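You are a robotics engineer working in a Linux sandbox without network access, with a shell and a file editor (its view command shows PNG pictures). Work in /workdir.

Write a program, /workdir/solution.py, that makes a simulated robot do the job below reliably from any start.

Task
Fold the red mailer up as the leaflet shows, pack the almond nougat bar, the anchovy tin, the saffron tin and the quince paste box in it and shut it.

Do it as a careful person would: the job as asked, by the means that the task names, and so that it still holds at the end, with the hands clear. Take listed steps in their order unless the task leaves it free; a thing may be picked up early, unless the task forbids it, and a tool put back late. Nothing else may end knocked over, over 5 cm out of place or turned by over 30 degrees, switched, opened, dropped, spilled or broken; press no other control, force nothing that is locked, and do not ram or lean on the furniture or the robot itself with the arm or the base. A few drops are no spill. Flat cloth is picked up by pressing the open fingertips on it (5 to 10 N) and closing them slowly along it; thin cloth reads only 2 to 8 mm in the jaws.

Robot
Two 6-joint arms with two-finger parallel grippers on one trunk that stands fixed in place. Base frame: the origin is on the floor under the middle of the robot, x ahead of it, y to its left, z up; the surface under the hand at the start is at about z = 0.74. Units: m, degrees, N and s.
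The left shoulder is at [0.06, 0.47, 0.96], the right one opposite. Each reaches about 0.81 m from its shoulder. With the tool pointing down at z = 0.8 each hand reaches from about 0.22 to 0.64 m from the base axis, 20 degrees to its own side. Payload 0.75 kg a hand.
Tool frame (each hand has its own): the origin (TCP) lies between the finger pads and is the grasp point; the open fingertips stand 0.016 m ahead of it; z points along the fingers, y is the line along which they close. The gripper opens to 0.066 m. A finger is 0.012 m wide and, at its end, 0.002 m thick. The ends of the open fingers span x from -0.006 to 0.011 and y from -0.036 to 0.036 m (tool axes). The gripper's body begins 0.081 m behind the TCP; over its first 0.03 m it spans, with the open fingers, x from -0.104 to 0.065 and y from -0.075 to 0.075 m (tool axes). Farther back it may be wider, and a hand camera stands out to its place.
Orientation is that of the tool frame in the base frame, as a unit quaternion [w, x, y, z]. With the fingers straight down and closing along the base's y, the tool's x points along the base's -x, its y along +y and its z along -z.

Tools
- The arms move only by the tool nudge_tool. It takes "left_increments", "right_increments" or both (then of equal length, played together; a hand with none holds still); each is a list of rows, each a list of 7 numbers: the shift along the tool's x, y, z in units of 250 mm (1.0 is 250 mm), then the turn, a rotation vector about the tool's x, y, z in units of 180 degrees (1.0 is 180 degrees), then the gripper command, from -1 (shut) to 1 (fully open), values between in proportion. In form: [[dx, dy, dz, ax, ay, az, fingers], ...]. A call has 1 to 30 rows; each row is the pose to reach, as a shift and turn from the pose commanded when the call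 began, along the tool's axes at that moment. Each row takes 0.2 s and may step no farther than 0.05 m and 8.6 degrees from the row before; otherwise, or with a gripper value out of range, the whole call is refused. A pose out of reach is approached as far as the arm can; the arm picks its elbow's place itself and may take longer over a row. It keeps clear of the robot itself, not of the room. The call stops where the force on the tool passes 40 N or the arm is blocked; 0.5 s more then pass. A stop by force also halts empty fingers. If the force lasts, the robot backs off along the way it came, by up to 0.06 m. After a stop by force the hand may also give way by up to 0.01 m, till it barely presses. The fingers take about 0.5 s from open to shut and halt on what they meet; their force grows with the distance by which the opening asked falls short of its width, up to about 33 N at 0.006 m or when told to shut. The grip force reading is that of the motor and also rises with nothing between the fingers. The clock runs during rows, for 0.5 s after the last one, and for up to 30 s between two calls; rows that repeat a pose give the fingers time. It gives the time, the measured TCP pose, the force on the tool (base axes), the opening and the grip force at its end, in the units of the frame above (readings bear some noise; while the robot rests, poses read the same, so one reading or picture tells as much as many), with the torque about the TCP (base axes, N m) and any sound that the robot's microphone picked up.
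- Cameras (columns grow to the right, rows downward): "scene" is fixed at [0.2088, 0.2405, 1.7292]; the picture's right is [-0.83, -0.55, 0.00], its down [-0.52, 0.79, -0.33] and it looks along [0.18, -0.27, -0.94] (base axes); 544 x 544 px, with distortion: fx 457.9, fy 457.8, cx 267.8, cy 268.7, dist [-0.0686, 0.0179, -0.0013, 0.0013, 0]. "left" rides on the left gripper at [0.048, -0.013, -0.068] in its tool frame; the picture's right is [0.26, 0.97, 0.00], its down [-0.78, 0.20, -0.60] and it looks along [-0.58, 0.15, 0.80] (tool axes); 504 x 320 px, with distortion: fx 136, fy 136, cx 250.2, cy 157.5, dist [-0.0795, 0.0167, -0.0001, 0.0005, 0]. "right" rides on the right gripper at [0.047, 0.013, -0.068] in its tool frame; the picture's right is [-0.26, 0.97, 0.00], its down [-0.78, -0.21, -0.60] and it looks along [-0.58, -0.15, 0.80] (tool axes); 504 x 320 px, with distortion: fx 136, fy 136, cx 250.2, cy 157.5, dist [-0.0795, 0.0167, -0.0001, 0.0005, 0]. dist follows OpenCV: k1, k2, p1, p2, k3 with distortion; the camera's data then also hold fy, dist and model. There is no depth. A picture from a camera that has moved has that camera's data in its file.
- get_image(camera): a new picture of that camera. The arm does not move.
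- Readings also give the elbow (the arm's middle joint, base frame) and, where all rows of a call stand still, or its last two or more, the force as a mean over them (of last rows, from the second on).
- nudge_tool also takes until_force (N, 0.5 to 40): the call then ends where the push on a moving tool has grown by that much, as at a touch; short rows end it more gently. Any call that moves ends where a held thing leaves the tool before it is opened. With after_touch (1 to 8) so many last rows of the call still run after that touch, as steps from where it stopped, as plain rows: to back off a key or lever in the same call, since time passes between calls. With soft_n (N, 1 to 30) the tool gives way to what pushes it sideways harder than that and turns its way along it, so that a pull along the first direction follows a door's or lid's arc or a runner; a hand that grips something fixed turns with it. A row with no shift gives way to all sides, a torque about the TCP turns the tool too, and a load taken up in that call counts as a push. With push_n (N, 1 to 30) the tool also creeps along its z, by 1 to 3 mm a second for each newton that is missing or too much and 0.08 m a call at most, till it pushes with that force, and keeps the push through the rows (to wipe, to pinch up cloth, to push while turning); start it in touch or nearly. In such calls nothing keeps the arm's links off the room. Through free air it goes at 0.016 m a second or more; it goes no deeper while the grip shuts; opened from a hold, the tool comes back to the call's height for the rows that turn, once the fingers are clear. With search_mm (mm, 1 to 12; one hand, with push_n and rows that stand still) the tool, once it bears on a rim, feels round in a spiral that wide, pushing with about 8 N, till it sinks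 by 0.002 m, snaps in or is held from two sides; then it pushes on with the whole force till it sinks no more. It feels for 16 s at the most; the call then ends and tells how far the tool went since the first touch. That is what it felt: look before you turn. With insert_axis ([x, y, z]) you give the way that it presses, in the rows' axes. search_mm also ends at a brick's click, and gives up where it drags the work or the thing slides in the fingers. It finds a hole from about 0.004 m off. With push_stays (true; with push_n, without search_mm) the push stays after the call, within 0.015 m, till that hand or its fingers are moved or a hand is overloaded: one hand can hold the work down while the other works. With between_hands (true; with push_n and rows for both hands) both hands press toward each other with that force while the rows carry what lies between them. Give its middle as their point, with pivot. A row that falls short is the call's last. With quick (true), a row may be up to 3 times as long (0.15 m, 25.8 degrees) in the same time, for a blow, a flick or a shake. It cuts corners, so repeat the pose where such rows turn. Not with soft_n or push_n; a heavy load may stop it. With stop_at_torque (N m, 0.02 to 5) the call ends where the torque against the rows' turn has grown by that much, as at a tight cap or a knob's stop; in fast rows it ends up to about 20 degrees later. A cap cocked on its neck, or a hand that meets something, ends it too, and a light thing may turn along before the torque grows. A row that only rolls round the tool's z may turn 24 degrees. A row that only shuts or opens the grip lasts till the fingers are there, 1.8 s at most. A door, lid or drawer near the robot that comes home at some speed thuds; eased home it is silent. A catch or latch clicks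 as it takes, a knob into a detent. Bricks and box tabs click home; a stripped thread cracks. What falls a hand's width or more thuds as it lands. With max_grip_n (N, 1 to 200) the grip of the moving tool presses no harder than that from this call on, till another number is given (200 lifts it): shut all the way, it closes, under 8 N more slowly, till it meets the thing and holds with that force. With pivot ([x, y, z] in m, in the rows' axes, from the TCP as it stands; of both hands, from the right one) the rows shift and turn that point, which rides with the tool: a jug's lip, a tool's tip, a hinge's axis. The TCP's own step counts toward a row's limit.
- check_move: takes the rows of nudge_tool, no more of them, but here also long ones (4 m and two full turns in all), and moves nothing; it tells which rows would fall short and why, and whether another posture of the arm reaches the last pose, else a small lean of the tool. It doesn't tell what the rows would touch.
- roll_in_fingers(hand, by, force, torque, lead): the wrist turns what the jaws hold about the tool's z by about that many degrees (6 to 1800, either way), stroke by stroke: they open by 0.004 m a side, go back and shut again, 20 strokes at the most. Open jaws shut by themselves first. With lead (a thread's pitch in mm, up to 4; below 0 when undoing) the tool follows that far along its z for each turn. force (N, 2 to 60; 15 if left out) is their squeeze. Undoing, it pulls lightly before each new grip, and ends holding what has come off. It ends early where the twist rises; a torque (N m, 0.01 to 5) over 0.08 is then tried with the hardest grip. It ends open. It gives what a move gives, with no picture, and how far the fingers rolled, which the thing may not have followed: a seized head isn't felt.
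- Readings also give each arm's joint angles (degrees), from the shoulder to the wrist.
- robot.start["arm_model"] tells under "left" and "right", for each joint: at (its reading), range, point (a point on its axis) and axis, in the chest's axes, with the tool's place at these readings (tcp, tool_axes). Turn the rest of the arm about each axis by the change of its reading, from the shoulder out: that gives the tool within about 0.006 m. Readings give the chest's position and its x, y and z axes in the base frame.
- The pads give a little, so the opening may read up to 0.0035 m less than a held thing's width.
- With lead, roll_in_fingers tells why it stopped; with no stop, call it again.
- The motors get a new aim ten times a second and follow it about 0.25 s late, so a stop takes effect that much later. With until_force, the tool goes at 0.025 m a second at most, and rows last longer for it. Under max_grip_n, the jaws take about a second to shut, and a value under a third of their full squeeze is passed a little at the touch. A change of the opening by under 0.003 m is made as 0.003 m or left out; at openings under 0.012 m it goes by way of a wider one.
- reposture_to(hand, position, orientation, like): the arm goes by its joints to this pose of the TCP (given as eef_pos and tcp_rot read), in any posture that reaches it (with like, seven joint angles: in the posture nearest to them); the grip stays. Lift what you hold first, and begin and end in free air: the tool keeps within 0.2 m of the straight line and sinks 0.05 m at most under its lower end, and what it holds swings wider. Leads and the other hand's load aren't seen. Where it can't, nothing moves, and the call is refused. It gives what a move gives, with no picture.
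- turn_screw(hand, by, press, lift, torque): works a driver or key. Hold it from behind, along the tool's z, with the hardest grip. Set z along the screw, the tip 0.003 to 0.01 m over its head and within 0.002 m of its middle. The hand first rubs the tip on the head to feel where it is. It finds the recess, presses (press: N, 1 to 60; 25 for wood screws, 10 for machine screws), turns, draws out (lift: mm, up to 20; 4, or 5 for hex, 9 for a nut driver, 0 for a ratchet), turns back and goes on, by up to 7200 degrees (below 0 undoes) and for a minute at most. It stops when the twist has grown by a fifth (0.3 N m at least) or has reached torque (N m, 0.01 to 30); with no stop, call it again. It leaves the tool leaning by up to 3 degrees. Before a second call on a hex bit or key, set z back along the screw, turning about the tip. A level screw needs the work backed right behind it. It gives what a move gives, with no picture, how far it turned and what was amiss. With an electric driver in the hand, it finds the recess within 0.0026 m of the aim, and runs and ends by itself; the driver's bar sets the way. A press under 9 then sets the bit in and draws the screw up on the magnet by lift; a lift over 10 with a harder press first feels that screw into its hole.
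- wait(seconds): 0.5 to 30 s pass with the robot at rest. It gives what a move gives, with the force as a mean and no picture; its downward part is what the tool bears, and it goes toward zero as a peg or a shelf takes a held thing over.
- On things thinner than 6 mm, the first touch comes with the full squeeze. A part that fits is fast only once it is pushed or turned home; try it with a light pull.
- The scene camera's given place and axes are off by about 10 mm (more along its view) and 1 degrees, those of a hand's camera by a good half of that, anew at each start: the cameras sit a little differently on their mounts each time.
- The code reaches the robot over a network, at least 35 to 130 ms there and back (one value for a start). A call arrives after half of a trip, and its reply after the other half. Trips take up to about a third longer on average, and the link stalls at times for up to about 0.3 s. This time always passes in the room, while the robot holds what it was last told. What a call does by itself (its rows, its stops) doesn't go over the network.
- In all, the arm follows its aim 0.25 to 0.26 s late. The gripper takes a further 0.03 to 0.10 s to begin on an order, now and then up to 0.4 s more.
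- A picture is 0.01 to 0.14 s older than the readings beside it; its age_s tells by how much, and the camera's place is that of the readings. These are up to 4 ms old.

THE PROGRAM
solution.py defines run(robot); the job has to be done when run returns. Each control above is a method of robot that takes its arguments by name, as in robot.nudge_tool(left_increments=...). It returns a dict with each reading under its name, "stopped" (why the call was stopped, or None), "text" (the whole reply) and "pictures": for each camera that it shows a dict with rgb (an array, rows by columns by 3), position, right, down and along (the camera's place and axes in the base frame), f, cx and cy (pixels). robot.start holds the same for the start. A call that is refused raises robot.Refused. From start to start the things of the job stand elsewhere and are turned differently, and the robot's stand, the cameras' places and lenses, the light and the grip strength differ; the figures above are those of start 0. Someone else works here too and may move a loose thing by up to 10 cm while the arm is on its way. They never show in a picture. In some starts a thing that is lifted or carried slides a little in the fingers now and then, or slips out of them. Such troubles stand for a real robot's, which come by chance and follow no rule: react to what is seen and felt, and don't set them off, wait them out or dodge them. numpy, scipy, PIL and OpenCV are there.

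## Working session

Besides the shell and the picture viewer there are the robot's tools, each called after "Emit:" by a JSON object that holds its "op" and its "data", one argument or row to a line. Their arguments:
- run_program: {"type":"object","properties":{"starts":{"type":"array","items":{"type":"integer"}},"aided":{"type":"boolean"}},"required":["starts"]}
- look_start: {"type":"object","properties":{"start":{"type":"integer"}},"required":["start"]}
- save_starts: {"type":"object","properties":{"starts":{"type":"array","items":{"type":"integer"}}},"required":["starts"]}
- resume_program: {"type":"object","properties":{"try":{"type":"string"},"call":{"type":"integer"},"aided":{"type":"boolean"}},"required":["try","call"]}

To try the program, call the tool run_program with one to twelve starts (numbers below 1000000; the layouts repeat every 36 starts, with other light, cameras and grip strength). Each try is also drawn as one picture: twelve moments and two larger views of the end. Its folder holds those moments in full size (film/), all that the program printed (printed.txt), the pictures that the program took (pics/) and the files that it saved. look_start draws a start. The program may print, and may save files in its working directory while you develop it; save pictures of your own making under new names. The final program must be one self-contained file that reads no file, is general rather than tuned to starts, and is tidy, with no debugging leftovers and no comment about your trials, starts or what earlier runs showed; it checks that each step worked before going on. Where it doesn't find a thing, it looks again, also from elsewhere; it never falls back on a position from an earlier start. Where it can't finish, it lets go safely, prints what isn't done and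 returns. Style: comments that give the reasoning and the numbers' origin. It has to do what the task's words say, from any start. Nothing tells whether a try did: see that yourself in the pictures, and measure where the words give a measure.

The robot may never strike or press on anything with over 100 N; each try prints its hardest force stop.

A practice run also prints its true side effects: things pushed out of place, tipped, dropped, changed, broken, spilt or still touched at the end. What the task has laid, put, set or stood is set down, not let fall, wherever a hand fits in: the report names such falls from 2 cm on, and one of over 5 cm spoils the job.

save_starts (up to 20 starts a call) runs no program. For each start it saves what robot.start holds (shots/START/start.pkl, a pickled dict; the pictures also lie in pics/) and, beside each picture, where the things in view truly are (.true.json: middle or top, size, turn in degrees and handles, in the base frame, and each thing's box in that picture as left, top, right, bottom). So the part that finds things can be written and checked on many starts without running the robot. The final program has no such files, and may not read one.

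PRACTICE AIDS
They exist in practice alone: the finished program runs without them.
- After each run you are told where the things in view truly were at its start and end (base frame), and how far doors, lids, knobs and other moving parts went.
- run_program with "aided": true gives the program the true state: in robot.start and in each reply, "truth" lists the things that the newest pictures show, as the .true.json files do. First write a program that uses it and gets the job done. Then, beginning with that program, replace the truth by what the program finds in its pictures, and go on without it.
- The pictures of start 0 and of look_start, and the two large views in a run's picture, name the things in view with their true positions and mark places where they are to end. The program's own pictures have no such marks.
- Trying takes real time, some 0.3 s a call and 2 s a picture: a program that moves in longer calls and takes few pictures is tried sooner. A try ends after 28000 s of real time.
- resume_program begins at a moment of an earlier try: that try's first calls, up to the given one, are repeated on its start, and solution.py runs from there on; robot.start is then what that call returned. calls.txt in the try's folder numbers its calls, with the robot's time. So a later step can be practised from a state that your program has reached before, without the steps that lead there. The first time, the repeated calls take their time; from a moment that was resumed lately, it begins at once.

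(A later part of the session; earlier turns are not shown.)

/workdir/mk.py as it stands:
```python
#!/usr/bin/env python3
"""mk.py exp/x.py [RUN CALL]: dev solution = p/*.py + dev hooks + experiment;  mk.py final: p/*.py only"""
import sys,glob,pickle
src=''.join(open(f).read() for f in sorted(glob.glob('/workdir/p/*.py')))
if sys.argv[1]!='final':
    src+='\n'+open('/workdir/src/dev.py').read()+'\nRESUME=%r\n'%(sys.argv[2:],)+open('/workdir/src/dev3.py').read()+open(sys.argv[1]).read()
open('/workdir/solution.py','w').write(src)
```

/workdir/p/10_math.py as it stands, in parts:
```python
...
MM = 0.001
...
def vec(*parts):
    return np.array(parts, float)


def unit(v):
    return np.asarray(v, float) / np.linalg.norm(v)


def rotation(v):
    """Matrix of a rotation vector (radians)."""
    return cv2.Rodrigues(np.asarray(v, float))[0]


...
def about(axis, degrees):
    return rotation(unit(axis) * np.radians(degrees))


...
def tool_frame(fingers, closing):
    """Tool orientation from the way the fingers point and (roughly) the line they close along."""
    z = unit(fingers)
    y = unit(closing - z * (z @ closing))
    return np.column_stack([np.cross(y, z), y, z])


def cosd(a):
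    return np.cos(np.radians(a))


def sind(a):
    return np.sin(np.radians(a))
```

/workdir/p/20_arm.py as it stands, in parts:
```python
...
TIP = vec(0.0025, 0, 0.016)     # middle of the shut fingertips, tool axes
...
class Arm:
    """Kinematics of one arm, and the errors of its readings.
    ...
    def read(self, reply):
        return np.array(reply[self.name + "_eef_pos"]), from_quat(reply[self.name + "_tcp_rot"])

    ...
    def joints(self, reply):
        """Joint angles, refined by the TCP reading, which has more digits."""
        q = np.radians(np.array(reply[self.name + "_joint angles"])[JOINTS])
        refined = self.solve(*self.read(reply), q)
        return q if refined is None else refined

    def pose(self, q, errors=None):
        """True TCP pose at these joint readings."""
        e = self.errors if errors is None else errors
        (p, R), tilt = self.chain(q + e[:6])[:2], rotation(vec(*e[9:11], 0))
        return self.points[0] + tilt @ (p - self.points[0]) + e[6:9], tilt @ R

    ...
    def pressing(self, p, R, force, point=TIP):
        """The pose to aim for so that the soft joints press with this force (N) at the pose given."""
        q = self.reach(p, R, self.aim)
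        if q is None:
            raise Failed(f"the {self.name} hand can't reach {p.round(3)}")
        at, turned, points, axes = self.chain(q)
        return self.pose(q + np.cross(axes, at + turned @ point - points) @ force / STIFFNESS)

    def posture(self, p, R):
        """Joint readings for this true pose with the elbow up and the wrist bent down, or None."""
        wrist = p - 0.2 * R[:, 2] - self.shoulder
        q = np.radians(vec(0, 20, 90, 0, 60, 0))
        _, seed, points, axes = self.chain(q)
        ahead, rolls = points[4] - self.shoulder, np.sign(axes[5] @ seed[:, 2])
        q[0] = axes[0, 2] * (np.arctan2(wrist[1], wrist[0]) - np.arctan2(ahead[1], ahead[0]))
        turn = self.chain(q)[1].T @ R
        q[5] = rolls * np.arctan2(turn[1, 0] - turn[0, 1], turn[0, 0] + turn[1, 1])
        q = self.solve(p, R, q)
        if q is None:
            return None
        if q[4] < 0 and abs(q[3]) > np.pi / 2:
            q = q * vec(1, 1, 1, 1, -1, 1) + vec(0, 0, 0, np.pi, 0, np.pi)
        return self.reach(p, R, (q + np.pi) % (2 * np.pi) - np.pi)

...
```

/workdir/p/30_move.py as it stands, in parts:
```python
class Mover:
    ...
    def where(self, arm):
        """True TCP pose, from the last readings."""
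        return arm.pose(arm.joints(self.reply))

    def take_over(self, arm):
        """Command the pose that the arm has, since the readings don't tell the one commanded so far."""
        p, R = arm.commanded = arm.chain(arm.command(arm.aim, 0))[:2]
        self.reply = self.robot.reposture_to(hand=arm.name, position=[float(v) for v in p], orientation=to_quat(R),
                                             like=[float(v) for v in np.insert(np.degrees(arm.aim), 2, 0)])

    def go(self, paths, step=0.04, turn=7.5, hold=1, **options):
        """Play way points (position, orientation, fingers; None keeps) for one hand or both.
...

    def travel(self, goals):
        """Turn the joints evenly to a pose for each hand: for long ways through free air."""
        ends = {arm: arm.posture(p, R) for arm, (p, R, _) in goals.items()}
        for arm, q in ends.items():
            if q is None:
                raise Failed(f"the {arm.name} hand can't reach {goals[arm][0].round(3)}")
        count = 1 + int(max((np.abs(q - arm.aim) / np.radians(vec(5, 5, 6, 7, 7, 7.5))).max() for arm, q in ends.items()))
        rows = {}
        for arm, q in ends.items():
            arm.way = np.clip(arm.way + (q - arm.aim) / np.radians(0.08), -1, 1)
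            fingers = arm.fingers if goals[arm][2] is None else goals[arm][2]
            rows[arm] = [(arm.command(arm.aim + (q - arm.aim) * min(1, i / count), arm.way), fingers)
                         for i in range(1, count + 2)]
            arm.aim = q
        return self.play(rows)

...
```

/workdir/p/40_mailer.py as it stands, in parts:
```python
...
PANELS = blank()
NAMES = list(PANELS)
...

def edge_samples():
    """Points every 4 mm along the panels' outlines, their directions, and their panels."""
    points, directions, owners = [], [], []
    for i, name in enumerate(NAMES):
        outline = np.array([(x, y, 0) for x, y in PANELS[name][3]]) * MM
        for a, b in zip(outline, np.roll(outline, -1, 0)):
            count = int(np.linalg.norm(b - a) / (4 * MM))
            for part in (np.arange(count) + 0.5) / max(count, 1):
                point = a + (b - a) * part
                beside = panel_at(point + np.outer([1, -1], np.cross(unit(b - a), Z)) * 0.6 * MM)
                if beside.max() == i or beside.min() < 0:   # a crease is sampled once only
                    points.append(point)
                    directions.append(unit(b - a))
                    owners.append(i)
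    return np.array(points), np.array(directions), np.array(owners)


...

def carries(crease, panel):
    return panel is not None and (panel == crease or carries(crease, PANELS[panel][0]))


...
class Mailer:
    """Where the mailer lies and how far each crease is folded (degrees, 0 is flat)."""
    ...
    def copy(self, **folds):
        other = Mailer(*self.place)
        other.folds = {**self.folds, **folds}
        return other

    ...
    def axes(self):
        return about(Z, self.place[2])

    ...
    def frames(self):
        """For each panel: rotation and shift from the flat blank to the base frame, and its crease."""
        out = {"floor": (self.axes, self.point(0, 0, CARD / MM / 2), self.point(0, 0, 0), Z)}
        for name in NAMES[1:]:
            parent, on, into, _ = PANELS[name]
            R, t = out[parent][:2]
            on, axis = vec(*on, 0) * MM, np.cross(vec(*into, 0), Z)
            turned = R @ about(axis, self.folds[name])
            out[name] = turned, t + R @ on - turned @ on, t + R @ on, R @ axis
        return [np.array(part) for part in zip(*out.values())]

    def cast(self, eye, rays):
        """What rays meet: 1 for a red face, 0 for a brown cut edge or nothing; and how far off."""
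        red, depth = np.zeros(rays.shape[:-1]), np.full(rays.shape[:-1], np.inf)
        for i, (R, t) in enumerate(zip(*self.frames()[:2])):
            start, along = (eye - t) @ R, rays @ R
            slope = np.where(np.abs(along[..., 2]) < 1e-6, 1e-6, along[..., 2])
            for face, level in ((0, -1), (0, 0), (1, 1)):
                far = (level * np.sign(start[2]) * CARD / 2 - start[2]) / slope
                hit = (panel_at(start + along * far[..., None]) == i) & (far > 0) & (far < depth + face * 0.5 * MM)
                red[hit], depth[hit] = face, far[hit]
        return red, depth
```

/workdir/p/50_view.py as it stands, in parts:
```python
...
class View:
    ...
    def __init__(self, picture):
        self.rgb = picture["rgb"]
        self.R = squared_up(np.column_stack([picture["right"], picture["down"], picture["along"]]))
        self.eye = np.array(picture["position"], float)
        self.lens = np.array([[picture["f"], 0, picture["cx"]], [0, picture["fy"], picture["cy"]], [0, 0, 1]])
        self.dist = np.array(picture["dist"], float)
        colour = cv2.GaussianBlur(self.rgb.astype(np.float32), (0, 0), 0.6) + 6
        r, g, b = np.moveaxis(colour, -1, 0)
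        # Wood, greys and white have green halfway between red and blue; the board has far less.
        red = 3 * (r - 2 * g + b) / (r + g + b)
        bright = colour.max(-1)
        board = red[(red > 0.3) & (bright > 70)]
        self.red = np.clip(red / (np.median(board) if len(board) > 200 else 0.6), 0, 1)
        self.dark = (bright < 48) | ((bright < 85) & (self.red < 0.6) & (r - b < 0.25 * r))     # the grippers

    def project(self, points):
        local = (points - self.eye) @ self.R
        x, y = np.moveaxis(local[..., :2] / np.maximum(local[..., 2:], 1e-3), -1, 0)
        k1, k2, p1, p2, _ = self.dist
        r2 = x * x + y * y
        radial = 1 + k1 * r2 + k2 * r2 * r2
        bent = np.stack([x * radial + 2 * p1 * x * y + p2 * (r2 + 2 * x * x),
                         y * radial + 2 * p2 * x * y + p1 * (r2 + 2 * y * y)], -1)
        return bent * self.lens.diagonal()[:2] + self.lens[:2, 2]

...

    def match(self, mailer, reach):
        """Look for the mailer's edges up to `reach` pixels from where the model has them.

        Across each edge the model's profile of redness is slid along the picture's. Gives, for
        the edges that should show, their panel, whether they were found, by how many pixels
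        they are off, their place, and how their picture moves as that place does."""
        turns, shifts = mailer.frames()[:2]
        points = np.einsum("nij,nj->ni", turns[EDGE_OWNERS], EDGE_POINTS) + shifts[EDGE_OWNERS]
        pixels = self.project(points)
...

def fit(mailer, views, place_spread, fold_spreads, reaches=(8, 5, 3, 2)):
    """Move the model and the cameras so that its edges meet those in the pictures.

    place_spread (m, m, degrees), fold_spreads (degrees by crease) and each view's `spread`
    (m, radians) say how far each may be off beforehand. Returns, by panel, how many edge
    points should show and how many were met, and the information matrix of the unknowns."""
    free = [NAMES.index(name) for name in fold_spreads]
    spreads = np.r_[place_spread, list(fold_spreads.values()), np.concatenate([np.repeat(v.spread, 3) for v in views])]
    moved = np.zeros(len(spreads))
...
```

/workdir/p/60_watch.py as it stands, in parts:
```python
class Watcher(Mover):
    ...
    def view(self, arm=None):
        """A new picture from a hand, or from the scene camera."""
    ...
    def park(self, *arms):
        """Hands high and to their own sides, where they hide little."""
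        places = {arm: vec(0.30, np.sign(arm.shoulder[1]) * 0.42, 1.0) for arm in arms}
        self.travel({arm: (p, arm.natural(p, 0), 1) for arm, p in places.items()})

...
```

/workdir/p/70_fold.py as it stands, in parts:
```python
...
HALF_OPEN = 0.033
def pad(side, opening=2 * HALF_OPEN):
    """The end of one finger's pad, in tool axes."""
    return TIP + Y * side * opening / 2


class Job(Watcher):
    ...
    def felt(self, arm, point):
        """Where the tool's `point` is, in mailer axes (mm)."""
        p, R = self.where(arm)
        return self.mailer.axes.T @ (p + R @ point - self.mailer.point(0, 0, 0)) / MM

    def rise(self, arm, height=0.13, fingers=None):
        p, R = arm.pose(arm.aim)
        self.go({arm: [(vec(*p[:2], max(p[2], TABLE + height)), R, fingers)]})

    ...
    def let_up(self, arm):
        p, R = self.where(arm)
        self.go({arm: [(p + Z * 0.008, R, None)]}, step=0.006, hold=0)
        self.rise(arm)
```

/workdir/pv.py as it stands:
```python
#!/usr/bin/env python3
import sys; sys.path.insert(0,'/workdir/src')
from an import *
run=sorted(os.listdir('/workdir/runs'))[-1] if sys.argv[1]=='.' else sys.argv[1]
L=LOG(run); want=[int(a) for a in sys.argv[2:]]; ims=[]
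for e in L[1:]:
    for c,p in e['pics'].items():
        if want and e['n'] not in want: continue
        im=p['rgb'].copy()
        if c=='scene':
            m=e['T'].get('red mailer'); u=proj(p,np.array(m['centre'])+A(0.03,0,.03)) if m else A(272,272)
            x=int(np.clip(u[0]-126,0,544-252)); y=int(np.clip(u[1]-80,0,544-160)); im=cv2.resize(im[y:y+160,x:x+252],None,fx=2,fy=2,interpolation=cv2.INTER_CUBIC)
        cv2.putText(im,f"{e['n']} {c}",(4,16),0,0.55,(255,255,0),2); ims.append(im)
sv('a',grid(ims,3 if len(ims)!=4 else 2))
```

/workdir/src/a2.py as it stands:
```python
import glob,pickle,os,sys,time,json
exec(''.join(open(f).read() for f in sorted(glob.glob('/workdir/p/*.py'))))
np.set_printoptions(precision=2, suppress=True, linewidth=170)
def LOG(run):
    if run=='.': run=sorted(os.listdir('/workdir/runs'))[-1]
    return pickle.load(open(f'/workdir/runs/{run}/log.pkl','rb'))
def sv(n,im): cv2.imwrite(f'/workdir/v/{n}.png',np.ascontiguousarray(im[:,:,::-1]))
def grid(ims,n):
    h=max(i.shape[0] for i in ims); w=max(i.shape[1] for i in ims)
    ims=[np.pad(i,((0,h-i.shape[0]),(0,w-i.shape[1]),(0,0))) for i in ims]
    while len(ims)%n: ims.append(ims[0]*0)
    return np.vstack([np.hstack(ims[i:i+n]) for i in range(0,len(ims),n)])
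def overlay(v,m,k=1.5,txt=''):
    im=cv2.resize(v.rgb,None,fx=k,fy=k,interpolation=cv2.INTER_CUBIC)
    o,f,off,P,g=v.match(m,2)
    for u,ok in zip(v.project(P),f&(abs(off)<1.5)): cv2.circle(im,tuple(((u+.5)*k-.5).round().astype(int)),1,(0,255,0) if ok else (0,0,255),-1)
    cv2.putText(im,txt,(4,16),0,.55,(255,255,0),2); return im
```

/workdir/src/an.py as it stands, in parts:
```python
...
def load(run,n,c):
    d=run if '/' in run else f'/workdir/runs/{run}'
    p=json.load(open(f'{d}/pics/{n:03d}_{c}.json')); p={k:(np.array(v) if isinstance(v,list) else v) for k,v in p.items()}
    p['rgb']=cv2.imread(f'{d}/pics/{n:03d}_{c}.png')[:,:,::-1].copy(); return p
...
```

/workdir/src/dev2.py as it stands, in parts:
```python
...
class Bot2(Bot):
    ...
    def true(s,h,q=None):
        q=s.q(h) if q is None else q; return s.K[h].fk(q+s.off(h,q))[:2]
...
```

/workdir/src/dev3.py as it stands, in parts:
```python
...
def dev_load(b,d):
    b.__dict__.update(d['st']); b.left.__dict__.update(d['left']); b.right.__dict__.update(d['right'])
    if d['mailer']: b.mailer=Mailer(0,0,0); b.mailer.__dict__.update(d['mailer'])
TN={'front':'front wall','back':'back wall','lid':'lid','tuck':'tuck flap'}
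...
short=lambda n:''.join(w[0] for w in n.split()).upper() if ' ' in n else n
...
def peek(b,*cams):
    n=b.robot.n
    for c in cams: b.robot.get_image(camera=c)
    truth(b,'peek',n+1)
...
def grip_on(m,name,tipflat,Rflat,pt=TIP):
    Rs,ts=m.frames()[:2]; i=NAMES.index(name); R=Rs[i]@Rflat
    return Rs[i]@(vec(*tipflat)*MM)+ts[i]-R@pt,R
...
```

```bash
cd /workdir && cat > /tmp/t.py <<'E'
exec(open('/workdir/src/a2.py').read())
exec(open('/workdir/src/dev3.py').read())
arm=Arm(pickle.load(open('/workdir/shots/0/start.pkl','rb')),'left')
for n in range(36):
    T={}
    for c in('scene','left','right'):
        for t in json.load(open(f'/workdir/shots/{n}/pics/000_{c}.true.json'))['things']: T[t['name']]=t
    t=T['red mailer']; m=Mailer(*t['centre'][:2],t['yaw']+90); o=[]
    for d,e in((25,55),(20,50)):
        Rf=tool_frame(-Y*cosd(d)-X*sind(d),-Z); q=arm.posture(*grip_on(m.copy(**{'left back ear':e}),'left back ear',(76,112,0),Rf)); o.append(None if q is None else np.degrees(q)[[1,3,4,5]].round().tolist())
    tr=T['black treats tray']; c=[np.array(tr['centre'][:2])+about(Z,tr['yaw'])[:2,:2]@vec(a*tr['size'][0]/2,b*tr['size'][1]/2) for a in(1,-1) for b in(1,-1)]; k=max(c,key=lambda v:v[1])
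    print(n,m.place,o[0],o[1] and o[1][-1],'tray',np.round(tr['centre'][:2],2),'corner',k.round(2))
E
python3 /tmp/t.py
```

```text
0 [ 0.35  0.15 10.  ] [40.0, 45.0, 63.0, -18.0] -27.0 tray [ 0.42 -0.26] corner [ 0.32 -0.12]
1 [  0.35   0.2  -10.  ] [51.0, 32.0, 82.0, -21.0] -28.0 tray [ 0.49 -0.23] corner [ 0.38 -0.09]
2 [ 0.3   0.18 -8.  ] [44.0, 35.0, 73.0, -23.0] -31.0 tray [ 0.38 -0.24] corner [ 0.33 -0.07]
3 [ 0.29  0.05 10.  ] [38.0, 56.0, 54.0, -14.0] -26.0 tray [ 0.5 -0.3] corner [ 0.46 -0.13]
4 [0.3  0.18 8.  ] [35.0, 45.0, 60.0, -26.0] -36.0 tray [ 0.46 -0.2 ] corner [ 0.5  -0.03]
5 [ 0.34  0.06 10.  ] [43.0, 50.0, 60.0, -10.0] -20.0 tray [ 0.49 -0.29] corner [ 0.37 -0.16]
6 [ 0.29  0.25 10.  ] [33.0, 40.0, 62.0, -31.0] -41.0 tray [ 0.34 -0.13] corner [0.37 0.04]
7 [ 0.25  0.15 -1.  ] [36.0, 44.0, 61.0, -26.0] -36.0 tray [ 0.32 -0.21] corner [ 0.46 -0.12]
8 [ 0.31  0.22 -2.  ] [41.0, 35.0, 71.0, -26.0] -34.0 tray [ 0.49 -0.2 ] corner [ 0.56 -0.05]
9 [  0.35   0.16 -12.  ] [53.0, 33.0, 83.0, -18.0] -25.0 tray [ 0.48 -0.19] corner [ 0.63 -0.09]
10 [0.34 0.23 5.  ] [41.0, 37.0, 70.0, -24.0] -32.0 tray [ 0.47 -0.14] corner [0.55 0.02]
11 [0.3  0.16 7.  ] [36.0, 46.0, 61.0, -24.0] -34.0 tray [ 0.36 -0.27] corner [ 0.45 -0.12]
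12 [0.25 0.15 2.  ] [34.0, 47.0, 59.0, -26.0] -37.0 tray [ 0.34 -0.24] corner [ 0.26 -0.09]
13 [0.41 0.23 8.  ] [48.0, 36.0, 76.0, -18.0] -26.0 tray [ 0.49 -0.2 ] corner [ 0.46 -0.02]
14 [  0.29   0.16 -12.  ] [45.0, 35.0, 74.0, -23.0] -30.0 tray [ 0.4  -0.28] corner [ 0.47 -0.12]Traceback (most recent call last):
  File "/tmp/t.py", line 11, in <module>
    tr=T['black treats tray']; c=[np.array(tr['centre'][:2])+about(Z,tr['yaw'])[:2,:2]@vec(a*tr['size'][0]/2,b*tr['size'][1]/2) for a in(1,-1) for b in(1,-1)]; k=max(c,key=lambda v:v[1])
       ~^^^^^^^^^^^^^^^^^^^^^
KeyError: 'black treats tray'
```

```bash
cd /workdir && python3 - <<'E'
s=open('p/20_arm.py').read()
s=s.replace('''    def posture(self, p, R):
        """Joint readings for this true pose with the elbow up and the wrist bent down, or None."""''','''    def posture(self, p, R, flipped=False):
        """Joint readings for this true pose with the elbow up, or None.

        Flipped, the forearm is rolled over, which shifts the wrist's range of roll by half a turn."""''')
s=s.replace("        if q[4] < 0 and abs(q[3]) > np.pi / 2:\n","        if q[4] > 0 if flipped else q[4] < 0 and np.cos(q[3]) < 0:\n")
open('p/20_arm.py','w').write(s)
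s=open('p/30_move.py').read()
s=s.replace('''    def travel(self, goals):''','''    def travel(self, goals, flipped=False):''')
s=s.replace("ends = {arm: arm.posture(p, R) for","ends = {arm: arm.posture(p, R, flipped) for")
s=s.replace('''        count = 1 + int(max((np.abs(q - arm.aim)''','''            if q[4] * arm.aim[4] < 0:   # rows can't lead through a straight wrist
                arm.aim, arm.way = q, np.zeros(6)
                self.take_over(arm)
        count = 1 + int(max((np.abs(q - arm.aim)''')
s=s.replace('''"""Command the pose that the arm has, since the readings don't tell the one commanded so far."""''','''"""Have the robot go by its joints to the arm's aim, which also makes the commanded pose known."""''')
open('p/30_move.py','w').write(s)
s=open('p/40_mailer.py').read()
s=s.replace('''    def cast(self''','''    def on_panel(self, name, flat, R):
        """Base-frame position and orientation of a pose given on the flat blank (mm)."""
        turn, shift = (part[NAMES.index(name)] for part in self.frames()[:2])
        return turn @ vec(*flat) * MM + shift, turn @ R

    def cast(self''')
open('p/40_mailer.py','w').write(s)
s=open('p/70_fold.py').read()
s+='''
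    def peel(self, arm, edge, inward, radius, side, top=60, force=5):
        """Lift a flat flap: push a fingertip against its cut edge, and carry that up by friction."""
        R, point = tool_frame(inward * sind(18) - Z * cosd(18), -side * inward), pad(side)
        at = lambda ahead, z: self.at(edge + inward * ahead + Z * z, R, point, 1)
        height = lambda: self.felt(arm, point)[2]
        # The edge is only 2.6 mm high, so the table is felt for first, and then met again lightly:
        # a fingertip that presses on it sticks.
        self.go({arm: [at(-5, 14)]}, hold=0)
        self.go({arm: [at(-4, 6), at(-4, -1.5)]}, step=0.005)
        table = height()
        self.go({arm: [at(-4, 10)]}, hold=0)
        self.go({arm: [at(-4, table + 2.5)]}, step=0.004)
        low = 2 * table + 2.3 - height()
        self.go({arm: [at(-4, low)]}, step=0.002)
        # Pushing with the waist joint alone leaves the height as it is.
        way = unit(np.cross(Z, at(0, 0)[0] - arm.shoulder))
        way *= np.sign(way @ self.mailer.axes @ inward)
        pushing = lambda ahead, z, push: (*arm.pressing(*at(ahead, z)[:2], push, point), 1)
        self.go({arm: [pushing(-4, low, way * (force + 1))]}, step=0.003)
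        self.go({arm: [pushing(radius * (1 - cosd(a)), table + radius * sind(a), force * (way * cosd(a) - Z * sind(a) / 2))
                       for a in range(4, top + 1, 4)]}, step=0.003)
        self.go({arm: [at(-8, radius * sind(top) + 12)]}, step=0.015, hold=0)

    def fold_wall(self, wall, place):
        """Clamp a wall's raised left ear and turn the wall over, while the table bears the floor."""
        arm, ear, s = self.left, f"left {wall} ear", 1 if wall == "back" else -1
        start, grip = self.mailer.place.copy(), tool_frame(-Y * cosd(25) - X * s * sind(25), -Z * s)

        def holding(angle, fingers=-1.0, carried=0.0):
            mailer = self.mailer.copy(**{wall: angle, ear: np.interp(angle, (0, 30, 60, 90, 120, 150, 170), (52, 48, 35, 0, -35, -50, -56))})
            mailer.place = start + (place - start) * carried
            p, R = mailer.on_panel(ear, (s * 85, 112, -1.3 * (fingers > -1)), grip)
            return p - R @ pad(s, HALF_OPEN * (1 + fingers)) + Z * 0.004 * sind(angle) ** 2, R, fingers

        p, R, _ = holding(0, 0.3)
        out = self.mailer.axes @ Y
        self.travel({arm: (p + out * 0.05 + Z * 0.14, R, 0.3)}, flipped=True)
        self.go({arm: [(p + out * 0.055 - Z * 0.005, R, None)]}, hold=0)
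        self.go({arm: [(p + out * 0.02 - Z * 0.005, R, None), (p, R, None)]}, step=0.012, hold=0)
        self.go({arm: [holding(0, fingers) for fingers in (0, -0.3, -0.6, -0.9, -1)]}, hold=2)
        print('width', self.reply['left_grip_width'])
        if self.holder:
            self.let_up(self.right)
            self.park(self.right)
        for angles in (range(10, 91, 10), range(100, 171, 10), range(160, 89, -10)):
            self.go({arm: [holding(a, carried=np.clip((a - 40) / 50, 0, 1)) for a in angles]})
            peek(self, 'scene', 'left')
        self.mailer.place = place.copy()
        p, R, _ = holding(90, carried=1)
        self.go({arm: [(p, R, -0.2), (p, R, -0.2), (p - R[:, 2] * 0.06, R, None), (p - R[:, 2] * 0.06 + Z * 0.1, R, 1)]}, step=0.02)
        self.mailer.folds[wall] = 86
'''
open('p/70_fold.py','w').write(s)
E
cat > exp/f5.py <<'E'
def main(b):
    L,Rr=b.left,b.right; b.holder=True
    b.go({L:[b.at(vec(-80,160,40),tool_frame(-Z,Y),pad(1))]},hold=0)
    b.peel(L,vec(-80,149.7,0),-Y,55,1); peek(b,'left')
    b.peel(L,vec(80,149.7,0),-Y,55,1) if 0 else None
    b.go({L:[b.at(vec(80,160,60),tool_frame(-Z,Y),pad(1))]},hold=0)
    b.peel(L,vec(80,149.7,0),-Y,55,1); b.rise(L,.16); peek(b,'left')
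    b.fold_wall('back',vec(.40,.17,0)); peek(b,'left','scene')
E
python3 mk.py exp/f5.py 014_start0 42
```

```text
(no output)
```

Emit:
{"op": "resume_program", "data": {
  "try": "014_start0",
  "call": 42,
  "aided": true
}}

```text
start 0: the program ran to its end; ended at 156 s after 43 calls; force stops 0; side effects: none; picture: runs/021_start0/film.png
truly, at the start (base frame, m): red mailer middle [0.35, 0.148, 0.741], turned -80.0 degrees; almond nougat bar middle [0.328, -0.225, 0.752], turned 67.0 degrees; red mailer inside top [0.354, 0.149, 0.743], turned -80.0 degrees; anchovy tin middle [0.4, -0.255, 0.752], turned 67.0 degrees; saffron tin middle [0.476, -0.333, 0.752], turned 157.0 degrees; quince paste box middle [0.508, -0.255, 0.752], turned 157.0 degrees; red mailer right outer wall middle [0.372, 0.023, 0.741], turned to -0.0 degrees (shut 90.0, open 0.0); red mailer right front ear middle [0.286, 0.014, 0.741], turned to -0.0 degrees (shut 90.0, open 0.0); red mailer right wall top middle [0.378, -0.009, 0.741], turned to 0.0 degrees (shut 90.0, open 0.0); red mailer front wall middle [0.264, 0.133, 0.741], turned to 0.0 degrees (shut 90.0, open 0.0); red mailer right back ear middle [0.457, 0.044, 0.741], turned to 0.0 degrees (shut 90.0, open 0.0); red mailer right inner wall middle [0.384, -0.04, 0.741], turned to 0.0 degrees (shut 90.0, open 0.0); red mailer back wall middle [0.437, 0.164, 0.741], turned to -0.0 degrees (shut 90.0, open 0.0); black treats tray middle [0.418, -0.263, 0.746], turned 67.0 degrees; red mailer left outer wall middle [0.328, 0.274, 0.741], turned to -0.0 degrees (shut 90.0, open 0.0); red mailer right lid wing middle [0.542, 0.072, 0.741], turned to 0.0 degrees (shut 90.0, open 0.0)
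truly, at the end (base frame, m): red mailer middle [0.377, 0.187, 0.741], turned -97.0 degrees; almond nougat bar middle [0.328, -0.225, 0.752], turned 67.0 degrees; red mailer inside top [0.38, 0.187, 0.743], turned -97.0 degrees; anchovy tin middle [0.4, -0.255, 0.752], turned 67.0 degrees; saffron tin middle [0.476, -0.333, 0.752], turned 157.0 degrees; quince paste box middle [0.508, -0.255, 0.752], turned 157.0 degrees; red mailer left lid wing middle [0.48, 0.283, 0.854], turned to 0.0 degrees (shut 90.0, open 0.0); red mailer left back ear middle [0.459, 0.299, 0.768], turned to -2.8 degrees (shut 90.0, open 0.0); red mailer left inner wall middle [0.4, 0.377, 0.743], turned to 1.1 degrees (shut 90.0, open 0.0); red mailer left wall top middle [0.396, 0.346, 0.742], turned to 0.6 degrees (shut 90.0, open 0.0); red mailer left outer wall middle [0.392, 0.314, 0.742], turned to 0.5 degrees (shut 90.0, open 0.0); red mailer lid middle [0.466, 0.176, 0.853], turned to 0.1 degrees (shut 90.0, open 0.0); red mailer tuck flap middle [0.489, 0.173, 0.932], turned to -0.0 degrees (shut 90.0, open 0.0); red mailer back wall middle [0.443, 0.179, 0.77], turned to 74.1 degrees (shut 90.0, open 0.0); red mailer left front ear middle [0.306, 0.318, 0.742], turned to 1.3 degrees (shut 90.0, open 0.0); red mailer front wall middle [0.289, 0.198, 0.742], turned to 0.3 degrees (shut 90.0, open 0.0)
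truly, parts that move: red mailer right outer wall turns from 90 (shut) to 0 (open) degrees: -0 at the start, -0 to -0 on the way, 0 at the end; red mailer right front ear turns from 90 (shut) to 0 (open) degrees: -0 at the start, -0 to 0.8 on the way, 0.8 at the end; red mailer right wall top turns from 90 (shut) to 0 (open) degrees: 0 at the start, 0 to 0.3 on the way, 0 at the end; red mailer front wall turns from 90 (shut) to 0 (open) degrees: 0 at the start, 0 to 1.3 on the way, 0.3 at the end; red mailer right back ear turns from 90 (shut) to 0 (open) degrees: 0 at the start, 0 to 0.8 on the way, 0.8 at the end; red mailer right inner wall turns from 90 (shut) to 0 (open) degrees: 0 at the start, 0 to 0 on the way, -0 at the end; red mailer back wall turns from 90 (shut) to 0 (open) degrees: -0 at the start, -0 to 146.3 on the way, 74.1 at the end; red mailer left outer wall turns from 90 (shut) to 0 (open) degrees: -0 at the start, -0 to 1.3 on the way, 0.5 at the end
#53 peek: box [0.35, 0.148, 0.742] yaw 10 tilt 0 est [0.358 0.149 9.468] 
#65 peek: box [0.35, 0.148, 0.742] yaw 10 tilt 0 est [0.358 0.149 9.468] LBE 29/0
width 0.0018
#76 peek: box [0.385, 0.175, 0.742] yaw -4 tilt 0 est [0.358 0.149 9.468] back 89/0, LBE 4/0
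#79 peek: box [0.365, 0.18, 0.742] yaw -14 tilt 0 est [0.358 0.149 9.468] back 146/0, LBE -51/0
#82 peek: box [0.384, 0.18, 0.782] yaw -12 tilt 16 est [0.358 0.149 9.468] back 95/0, LBE 10/0, LR 10/0, LI 4/0
#85 peek: box [0.377, 0.187, 0.741] yaw -7 tilt 0 est [0.4  0.17 0.  ] back 74/86, LBE -3/0
real 424
```

```bash
cd /workdir && python3 pv.py . 53 75 76 78 79 81 82 84 85; python3 - <<'E'
exec(open('/workdir/src/a2.py').read())
L=LOG('.')
for e in L:
    if e['kind']!='get_image' and e['state'] and (e['n']<53 or e['n']>65):
        st=pickle.loads(e['state']); a=Arm.__new__(Arm); a.__dict__.update(st['left']); r=e['r']
        if 'left_eef_pos' not in r: continue
        q=a.joints(r); m=Mailer(0,0,0); m.__dict__.update(st['mailer']); p,R=a.pose(q)
        print(e['n'],e['kind'][:5],r['time'],'dq',np.degrees(q-a.aim).round(1),'q',np.degrees(q).round(),'F',np.round(r['left_wrist_force']),'T',r['left_wrist_torque'],r['left_grip_width'],(m.axes.T@(p+R@(TIP+Y*.033)-m.point(0,0,0))/MM).round(1) if e['n']<53 else '')
E
```

```text
42 start 80.8 dq [ 0.2 -0.1 -0.2 -0.7  0.4  0.7] q [ 15.  23. 120.  45.  37. -10.] F [-0.  1.  4.] T [0.01, 0.13, -0.06] 0.066 [ 76.5 153.3  25.9]
43 nudge 82.6 dq [ 0.1 -0.4  0.2 -0.1  0.1  0.3] q [ 45.  11. 134.   2.  37.  56.] F [ 6. -4. -4.] T [-0.15, -0.04, -0.02] 0.066 [-80.6 160.4  41.3]
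44 nudge 83.8 dq [-0.1 -0.3 -0.  -1.6  0.2  0.5] q [ 36.  11. 145.  49.  19.   1.] F [ 0. -1.  3.] T [0.0, 0.09, -0.02] 0.066 [-79.1 156.   15. ]
45 nudge 85.5 dq [-0.4 -0.9  0.5 -0.5  0.5 -0. ] q [ 36.  14. 145.  61.  17. -10.] F [-8. 14. 27.] T [1.47, 0.56, 0.0] 0.066 [-80.8 155.4   1.5]
46 nudge 86.3 dq [-0.1  0.2 -0.1 -0.7  0.3  0.8] q [ 36.  12. 145.  52.  18.  -1.] F [ 0.  1. -7.] T [-0.01, -0.06, 0.04] 0.066 [-80.7 154.5   9.1]
47 nudge 87.5 dq [ 0.2 -0.  -0.  -0.1 -0.1  0.1] q [ 37.  14. 145.  57.  17.  -6.] F [-2.  1.  4.] T [-0.02, 0.14, 0.0] 0.066 [-79.9 153.1   4.1]
48 nudge 88.7 dq [ 0.1 -0.1 -0.1 -1.1  0.1  0.8] q [ 37.  14. 145.  58.  17.  -7.] F [-1.  5.  9.] T [0.28, 0.26, -0.02] 0.066 [-80.  153.3   1.9]
49 nudge 90.7 dq [-1.8 -0.2 -0.   0.9 -1.2 -1.3] q [ 36.  14. 145.  61.  17.  -8.] F [9. 3. 6.] T [0.5, -0.33, -0.15] 0.066 [-82.9 152.6   1.9]
51 nudge 98.3 dq [ 0.2  0.1 -0.3 -0.8  0.1  1.1] q [ 42.   7. 139.  31.  26.  27.] F [-1.  1. -6.] T [-0.04, -0.09, 0.02] 0.066 [-86.1 121.1  48. ]
52 nudge 99.5 dq [ 0.2  0.1  0.2  0.1 -0.3  0. ] q [ 36.   1. 144.  32.  27.  20.] F [ 4. -5. -4.] T [0.03, -0.05, 0.04] 0.066 [-81.2 158.   58.6]
67 nudge 125.1 dq [ 0.2 -0.6  0.3  0.1  0.  -0.1] q [   4.   23.   97. -137.  -81.  172.] F [-7.  0.  0.] T [-0.08, -0.12, 0.02] 0.0429 
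68 nudge 126.5 dq [ 0.1 -0.3  0.2 -0.3 -0.1  0. ] q [   3.   41.  100. -134.  -66.  157.] F [-7. -0.  4.] T [0.05, 0.12, -0.07] 0.0429 
69 nudge 128.1 dq [-0.2 -0.   0.2 -0.3  0.1 -0.1] q [  10.   42.   96. -131.  -65.  163.] F [-8.  2.  5.] T [-0.02, -0.01, -0.2] 0.0432 
70 nudge 130.5 dq [ 0.  -0.   0.1  0.5  0.1 -0.4] q [   8.   43.   97. -131.  -64.  160.] F [ 4. -2.  2.] T [-0.13, 0.04, -0.1] 0.0018 
71 nudge 132.1 dq [ 0.  -0.1  0.2  0.5  0.1 -0.3] q [   8.   43.   97. -131.  -64.  160.] F [ 4. -2.  2.] T [-0.16, -0.01, 0.07] 0.0018 
72 nudge 133.5 dq [-0.  -0.1  0.2  0.5  0.1 -0.4] q [   8.   43.   97. -131.  -64.  160.] F [ 4. -1.  2.] T [-0.16, -0.01, 0.06] 0.0018 
73 nudge 137.5 dq [-0.  -0.1  0.2  0.4  0.  -0.3] q [   8.   43.   97. -131.  -64.  160.] F [ 3. -2.  3.] T [-0.15, -0.03, 0.1] 0.0018 
74 nudge 142.5 dq [ 0.2 -0.1  0.1  0.3 -0.3  0.4] q [  -2.   45.  106. -101.  -67.   31.] F [-7. -2.  6.] T [-0.34, 0.27, 0.17] 0.0018 
77 nudge 147.3 dq [-0.1 -1.3 -0.2  0.3 -0.5  1. ] q [ 14.  25. 126. -88. -22. -56.] F [ 6. -2.  2.] T [-0.2, 0.7, 0.15] 0.0036 
80 nudge 152.1 dq [ 0.  -1.  -0.2  0.8 -0.1 -0.3] q [  -2.   44.  106. -100.  -66.   31.] F [ 9. -1. -0.] T [0.22, -0.16, -0.32] 0.0018 
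83 nudge 155.5 dq [-0.   0.1 -0.1  0.2  0.2  0.3] q [ -10.   27.  108. -111.  -76.   46.] F [-0. -1. -6.] T [0.1, -0.15, 0.14] 0.066 
```

View /workdir/v/a.png

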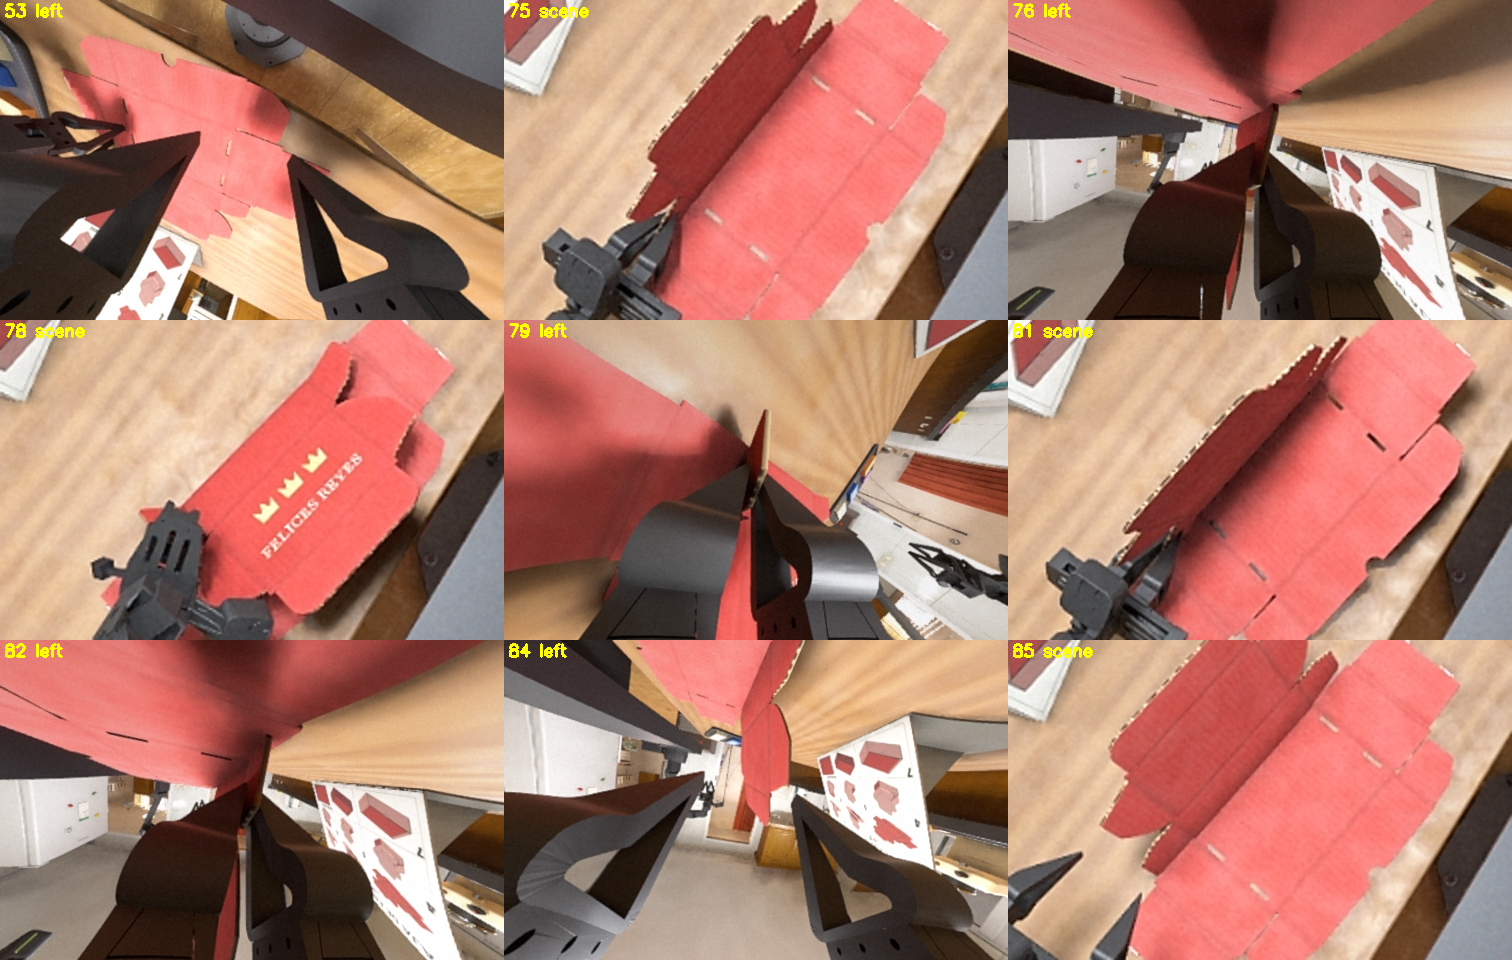

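```bash
cd /workdir
python3 - <<'E'
s=open('/workdir/p/50_view.py').read()
s=s.replace('''    def match(self''','''    def overlap(self, corners):
        """How much red, less other things, lies within the outlines of these panels; in units of the red in view."""
        mask = np.zeros(self.votes.shape, np.uint8)
        local = (corners - self.eye) @ self.R
        # The lens model holds only within the picture, so far-off corners are drawn in to its border.
        local[:, 2] = np.maximum(local[:, 2], np.linalg.norm(local[:, :2], axis=1) / 2.6)
        pixels = np.round(((self.project(local @ self.R.T + self.eye) + 0.5) / 2 - 0.5) * 16).astype(np.int32)
        for outline in np.split(pixels, CORNER_ENDS[:-1]):
            cv2.fillPoly(mask, [outline], 1, shift=4)
        return cv2.mean(self.votes, mask)[0] * cv2.countNonZero(mask)

    def match(self''')
s=s.replace('''    def project(self''','''        grey = np.ptp(colour, axis=-1) < 0.12 * bright                                          # the arms
        votes = np.where(self.dark | grey, -0.05, np.clip(2 * self.red - 1, -1, 1)).astype(np.float32)
        self.votes = cv2.resize(votes, None, fx=0.5, fy=0.5, interpolation=cv2.INTER_AREA)
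        self.votes /= max(np.maximum(self.votes, 0).sum(), 1500)

    def project(self''').replace("# the grippers\n\n        grey","# the grippers\n        grey")
s=s.replace('''def fit(mailer''','''def fit_outline(mailer, views, place_spread, fold_spreads):
    """Coarse fit: try steps of shrinking size, and keep those that lay the model over more red."""
    spreads = np.r_[place_spread, list(fold_spreads.values())]
    start = np.r_[mailer.place, [mailer.folds[name] for name in fold_spreads]]

    def score(x):
        values = start + x * spreads
        mailer.place = values[:3]
        mailer.folds.update(zip(fold_spreads, values[3:]))
        corners = mailer.corners()
        return sum(view.overlap(corners) for view in views) - 0.002 * x @ x

    x, random = np.zeros(len(start)), np.random.default_rng(0)
    best = score(x)
    for size in np.geomspace(1, 0.08, 10):
        for step in np.vstack([np.eye(len(x)), random.normal(size=(len(x), len(x))) / np.sqrt(len(x))]) * size:
            for sign in (1, -1):
                while (tried := score(x + sign * step)) > best:
                    x, best = x + sign * step, tried
    return score(x)


def fit(mailer''')
open('/workdir/p/50_view.py','w').write(s)
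s=open('/workdir/p/40_mailer.py').read()
s=s.replace('''def carries(''','''CORNERS = np.array([(x, y, 0) for name in NAMES for x, y in PANELS[name][3]]) * MM
CORNER_OWNERS = np.array([i for i, name in enumerate(NAMES) for _ in PANELS[name][3]])
CORNER_ENDS = np.cumsum(np.bincount(CORNER_OWNERS))


def carries(''').replace("edge_samples()\n\n\nCORNERS","edge_samples()\nCORNERS")
s=s.replace('''    def on_panel(''','''    def corners(self):
        turns, shifts = self.frames()[:2]
        return np.einsum("nij,nj->ni", turns[CORNER_OWNERS], CORNERS) + shifts[CORNER_OWNERS]

    def on_panel(''')
s=s.replace('''            on, axis = vec(*on, 0) * MM, np.cross(vec(*into, 0), Z)
            turned = R @ about(axis, self.folds[name])''','''            on, axis = vec(*on, 0) * MM, vec(into[1], -into[0], 0)
            turned = R @ rotation(axis * np.radians(self.folds[name]))''')
open('/workdir/p/40_mailer.py','w').write(s)
E
cat >> src/a2.py <<'E'
exec(open('/workdir/src/dev3.py').read().split('def _snapping')[0]); exec('HULL='+open('/workdir/src/dev3.py').read().split('HULL=')[1])
def state(L,n):
    e=[x for x in L if x['n']<=n and x['state']][-1]; b=Job.__new__(Job); b.left,b.right=Arm.__new__(Arm),Arm.__new__(Arm); dev_load(b,pickle.loads(e['state']))
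    b.reply=[x['r'] for x in L if x['n']<=n and 'left_eef_pos' in x['r']][-1]; return b
def views(L,*ns):
    out=[]
    for n in ns:
        e=[x for x in L if x['n']==n][0]; b=state(L,n); c=list(e['pics'])[0]
        class Rb:
            def get_image(s,camera): return dict(pictures=e['pics'])
        b.robot=Rb(); out.append(b.view(getattr(b,c,None) if c!='scene' else None))
    return out
def tfolds(L,n):
    T=[x for x in L if x['n']==n][0]['T']; m=T['red mailer']
    return Mailer(*m['centre'][:2],m['yaw']+90).copy(**{k:T['red mailer '+v]['now'] for k,v in TN.items() if 'red mailer '+v in T})
def fs(m): return f'{m.place.round(3).tolist()} '+', '.join(f'{short(k)} {v:.0f}' for k,v in m.folds.items() if abs(v)>1.5)
E
cat > /tmp/t.py <<'E'
exec(open('/workdir/src/a2.py').read())
L=LOG('021_start0'); ims=[]
print(fs(tfolds(L,85)))
for ns in((84,85),(85,),(84,)):
    V=views(L,*ns); m=state(L,85).mailer; t=time.time()
    F={'back':12,'left back ear':25,'right back ear':10}
    s=fit_outline(m,V,(.02,.02,8),F); print(fs(m),round(s,2),time.time()-t)
    sh,met,_=fit(m,V,(.005,.005,2),{k:v/2 for k,v in F.items()},(9,6,4,2,2)); print(fs(m),sum(met.values()),sum(sh.values()),time.time()-t)
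    if len(ns)==2: ims+=[overlay(v,m) for v in V]
sv('a',grid(ims,2))
E
python3 /tmp/t.py
```

```text
[0.377, 0.187, -7.0] back 74, LBE -3
[0.382, 0.184, -7.606] back 74, RBE -2 1.67 0.17101550102233887
[0.383, 0.187, -7.873] back 74, LBE -3, RBE -6 669.0 777.0 1.0611155033111572
[0.386, 0.186, -7.849] back 76, LBE 6, RBE -2 0.86 0.12855935096740723
[0.384, 0.187, -7.718] back 74, LBE -4, RBE -8 396.0 430.0 0.6720466613769531
[0.384, 0.187, -8.411] back 77 0.82 0.15716934204101562
[0.383, 0.186, -8.229] back 75, RBE -5 271.0 346.0 0.5628564357757568
```

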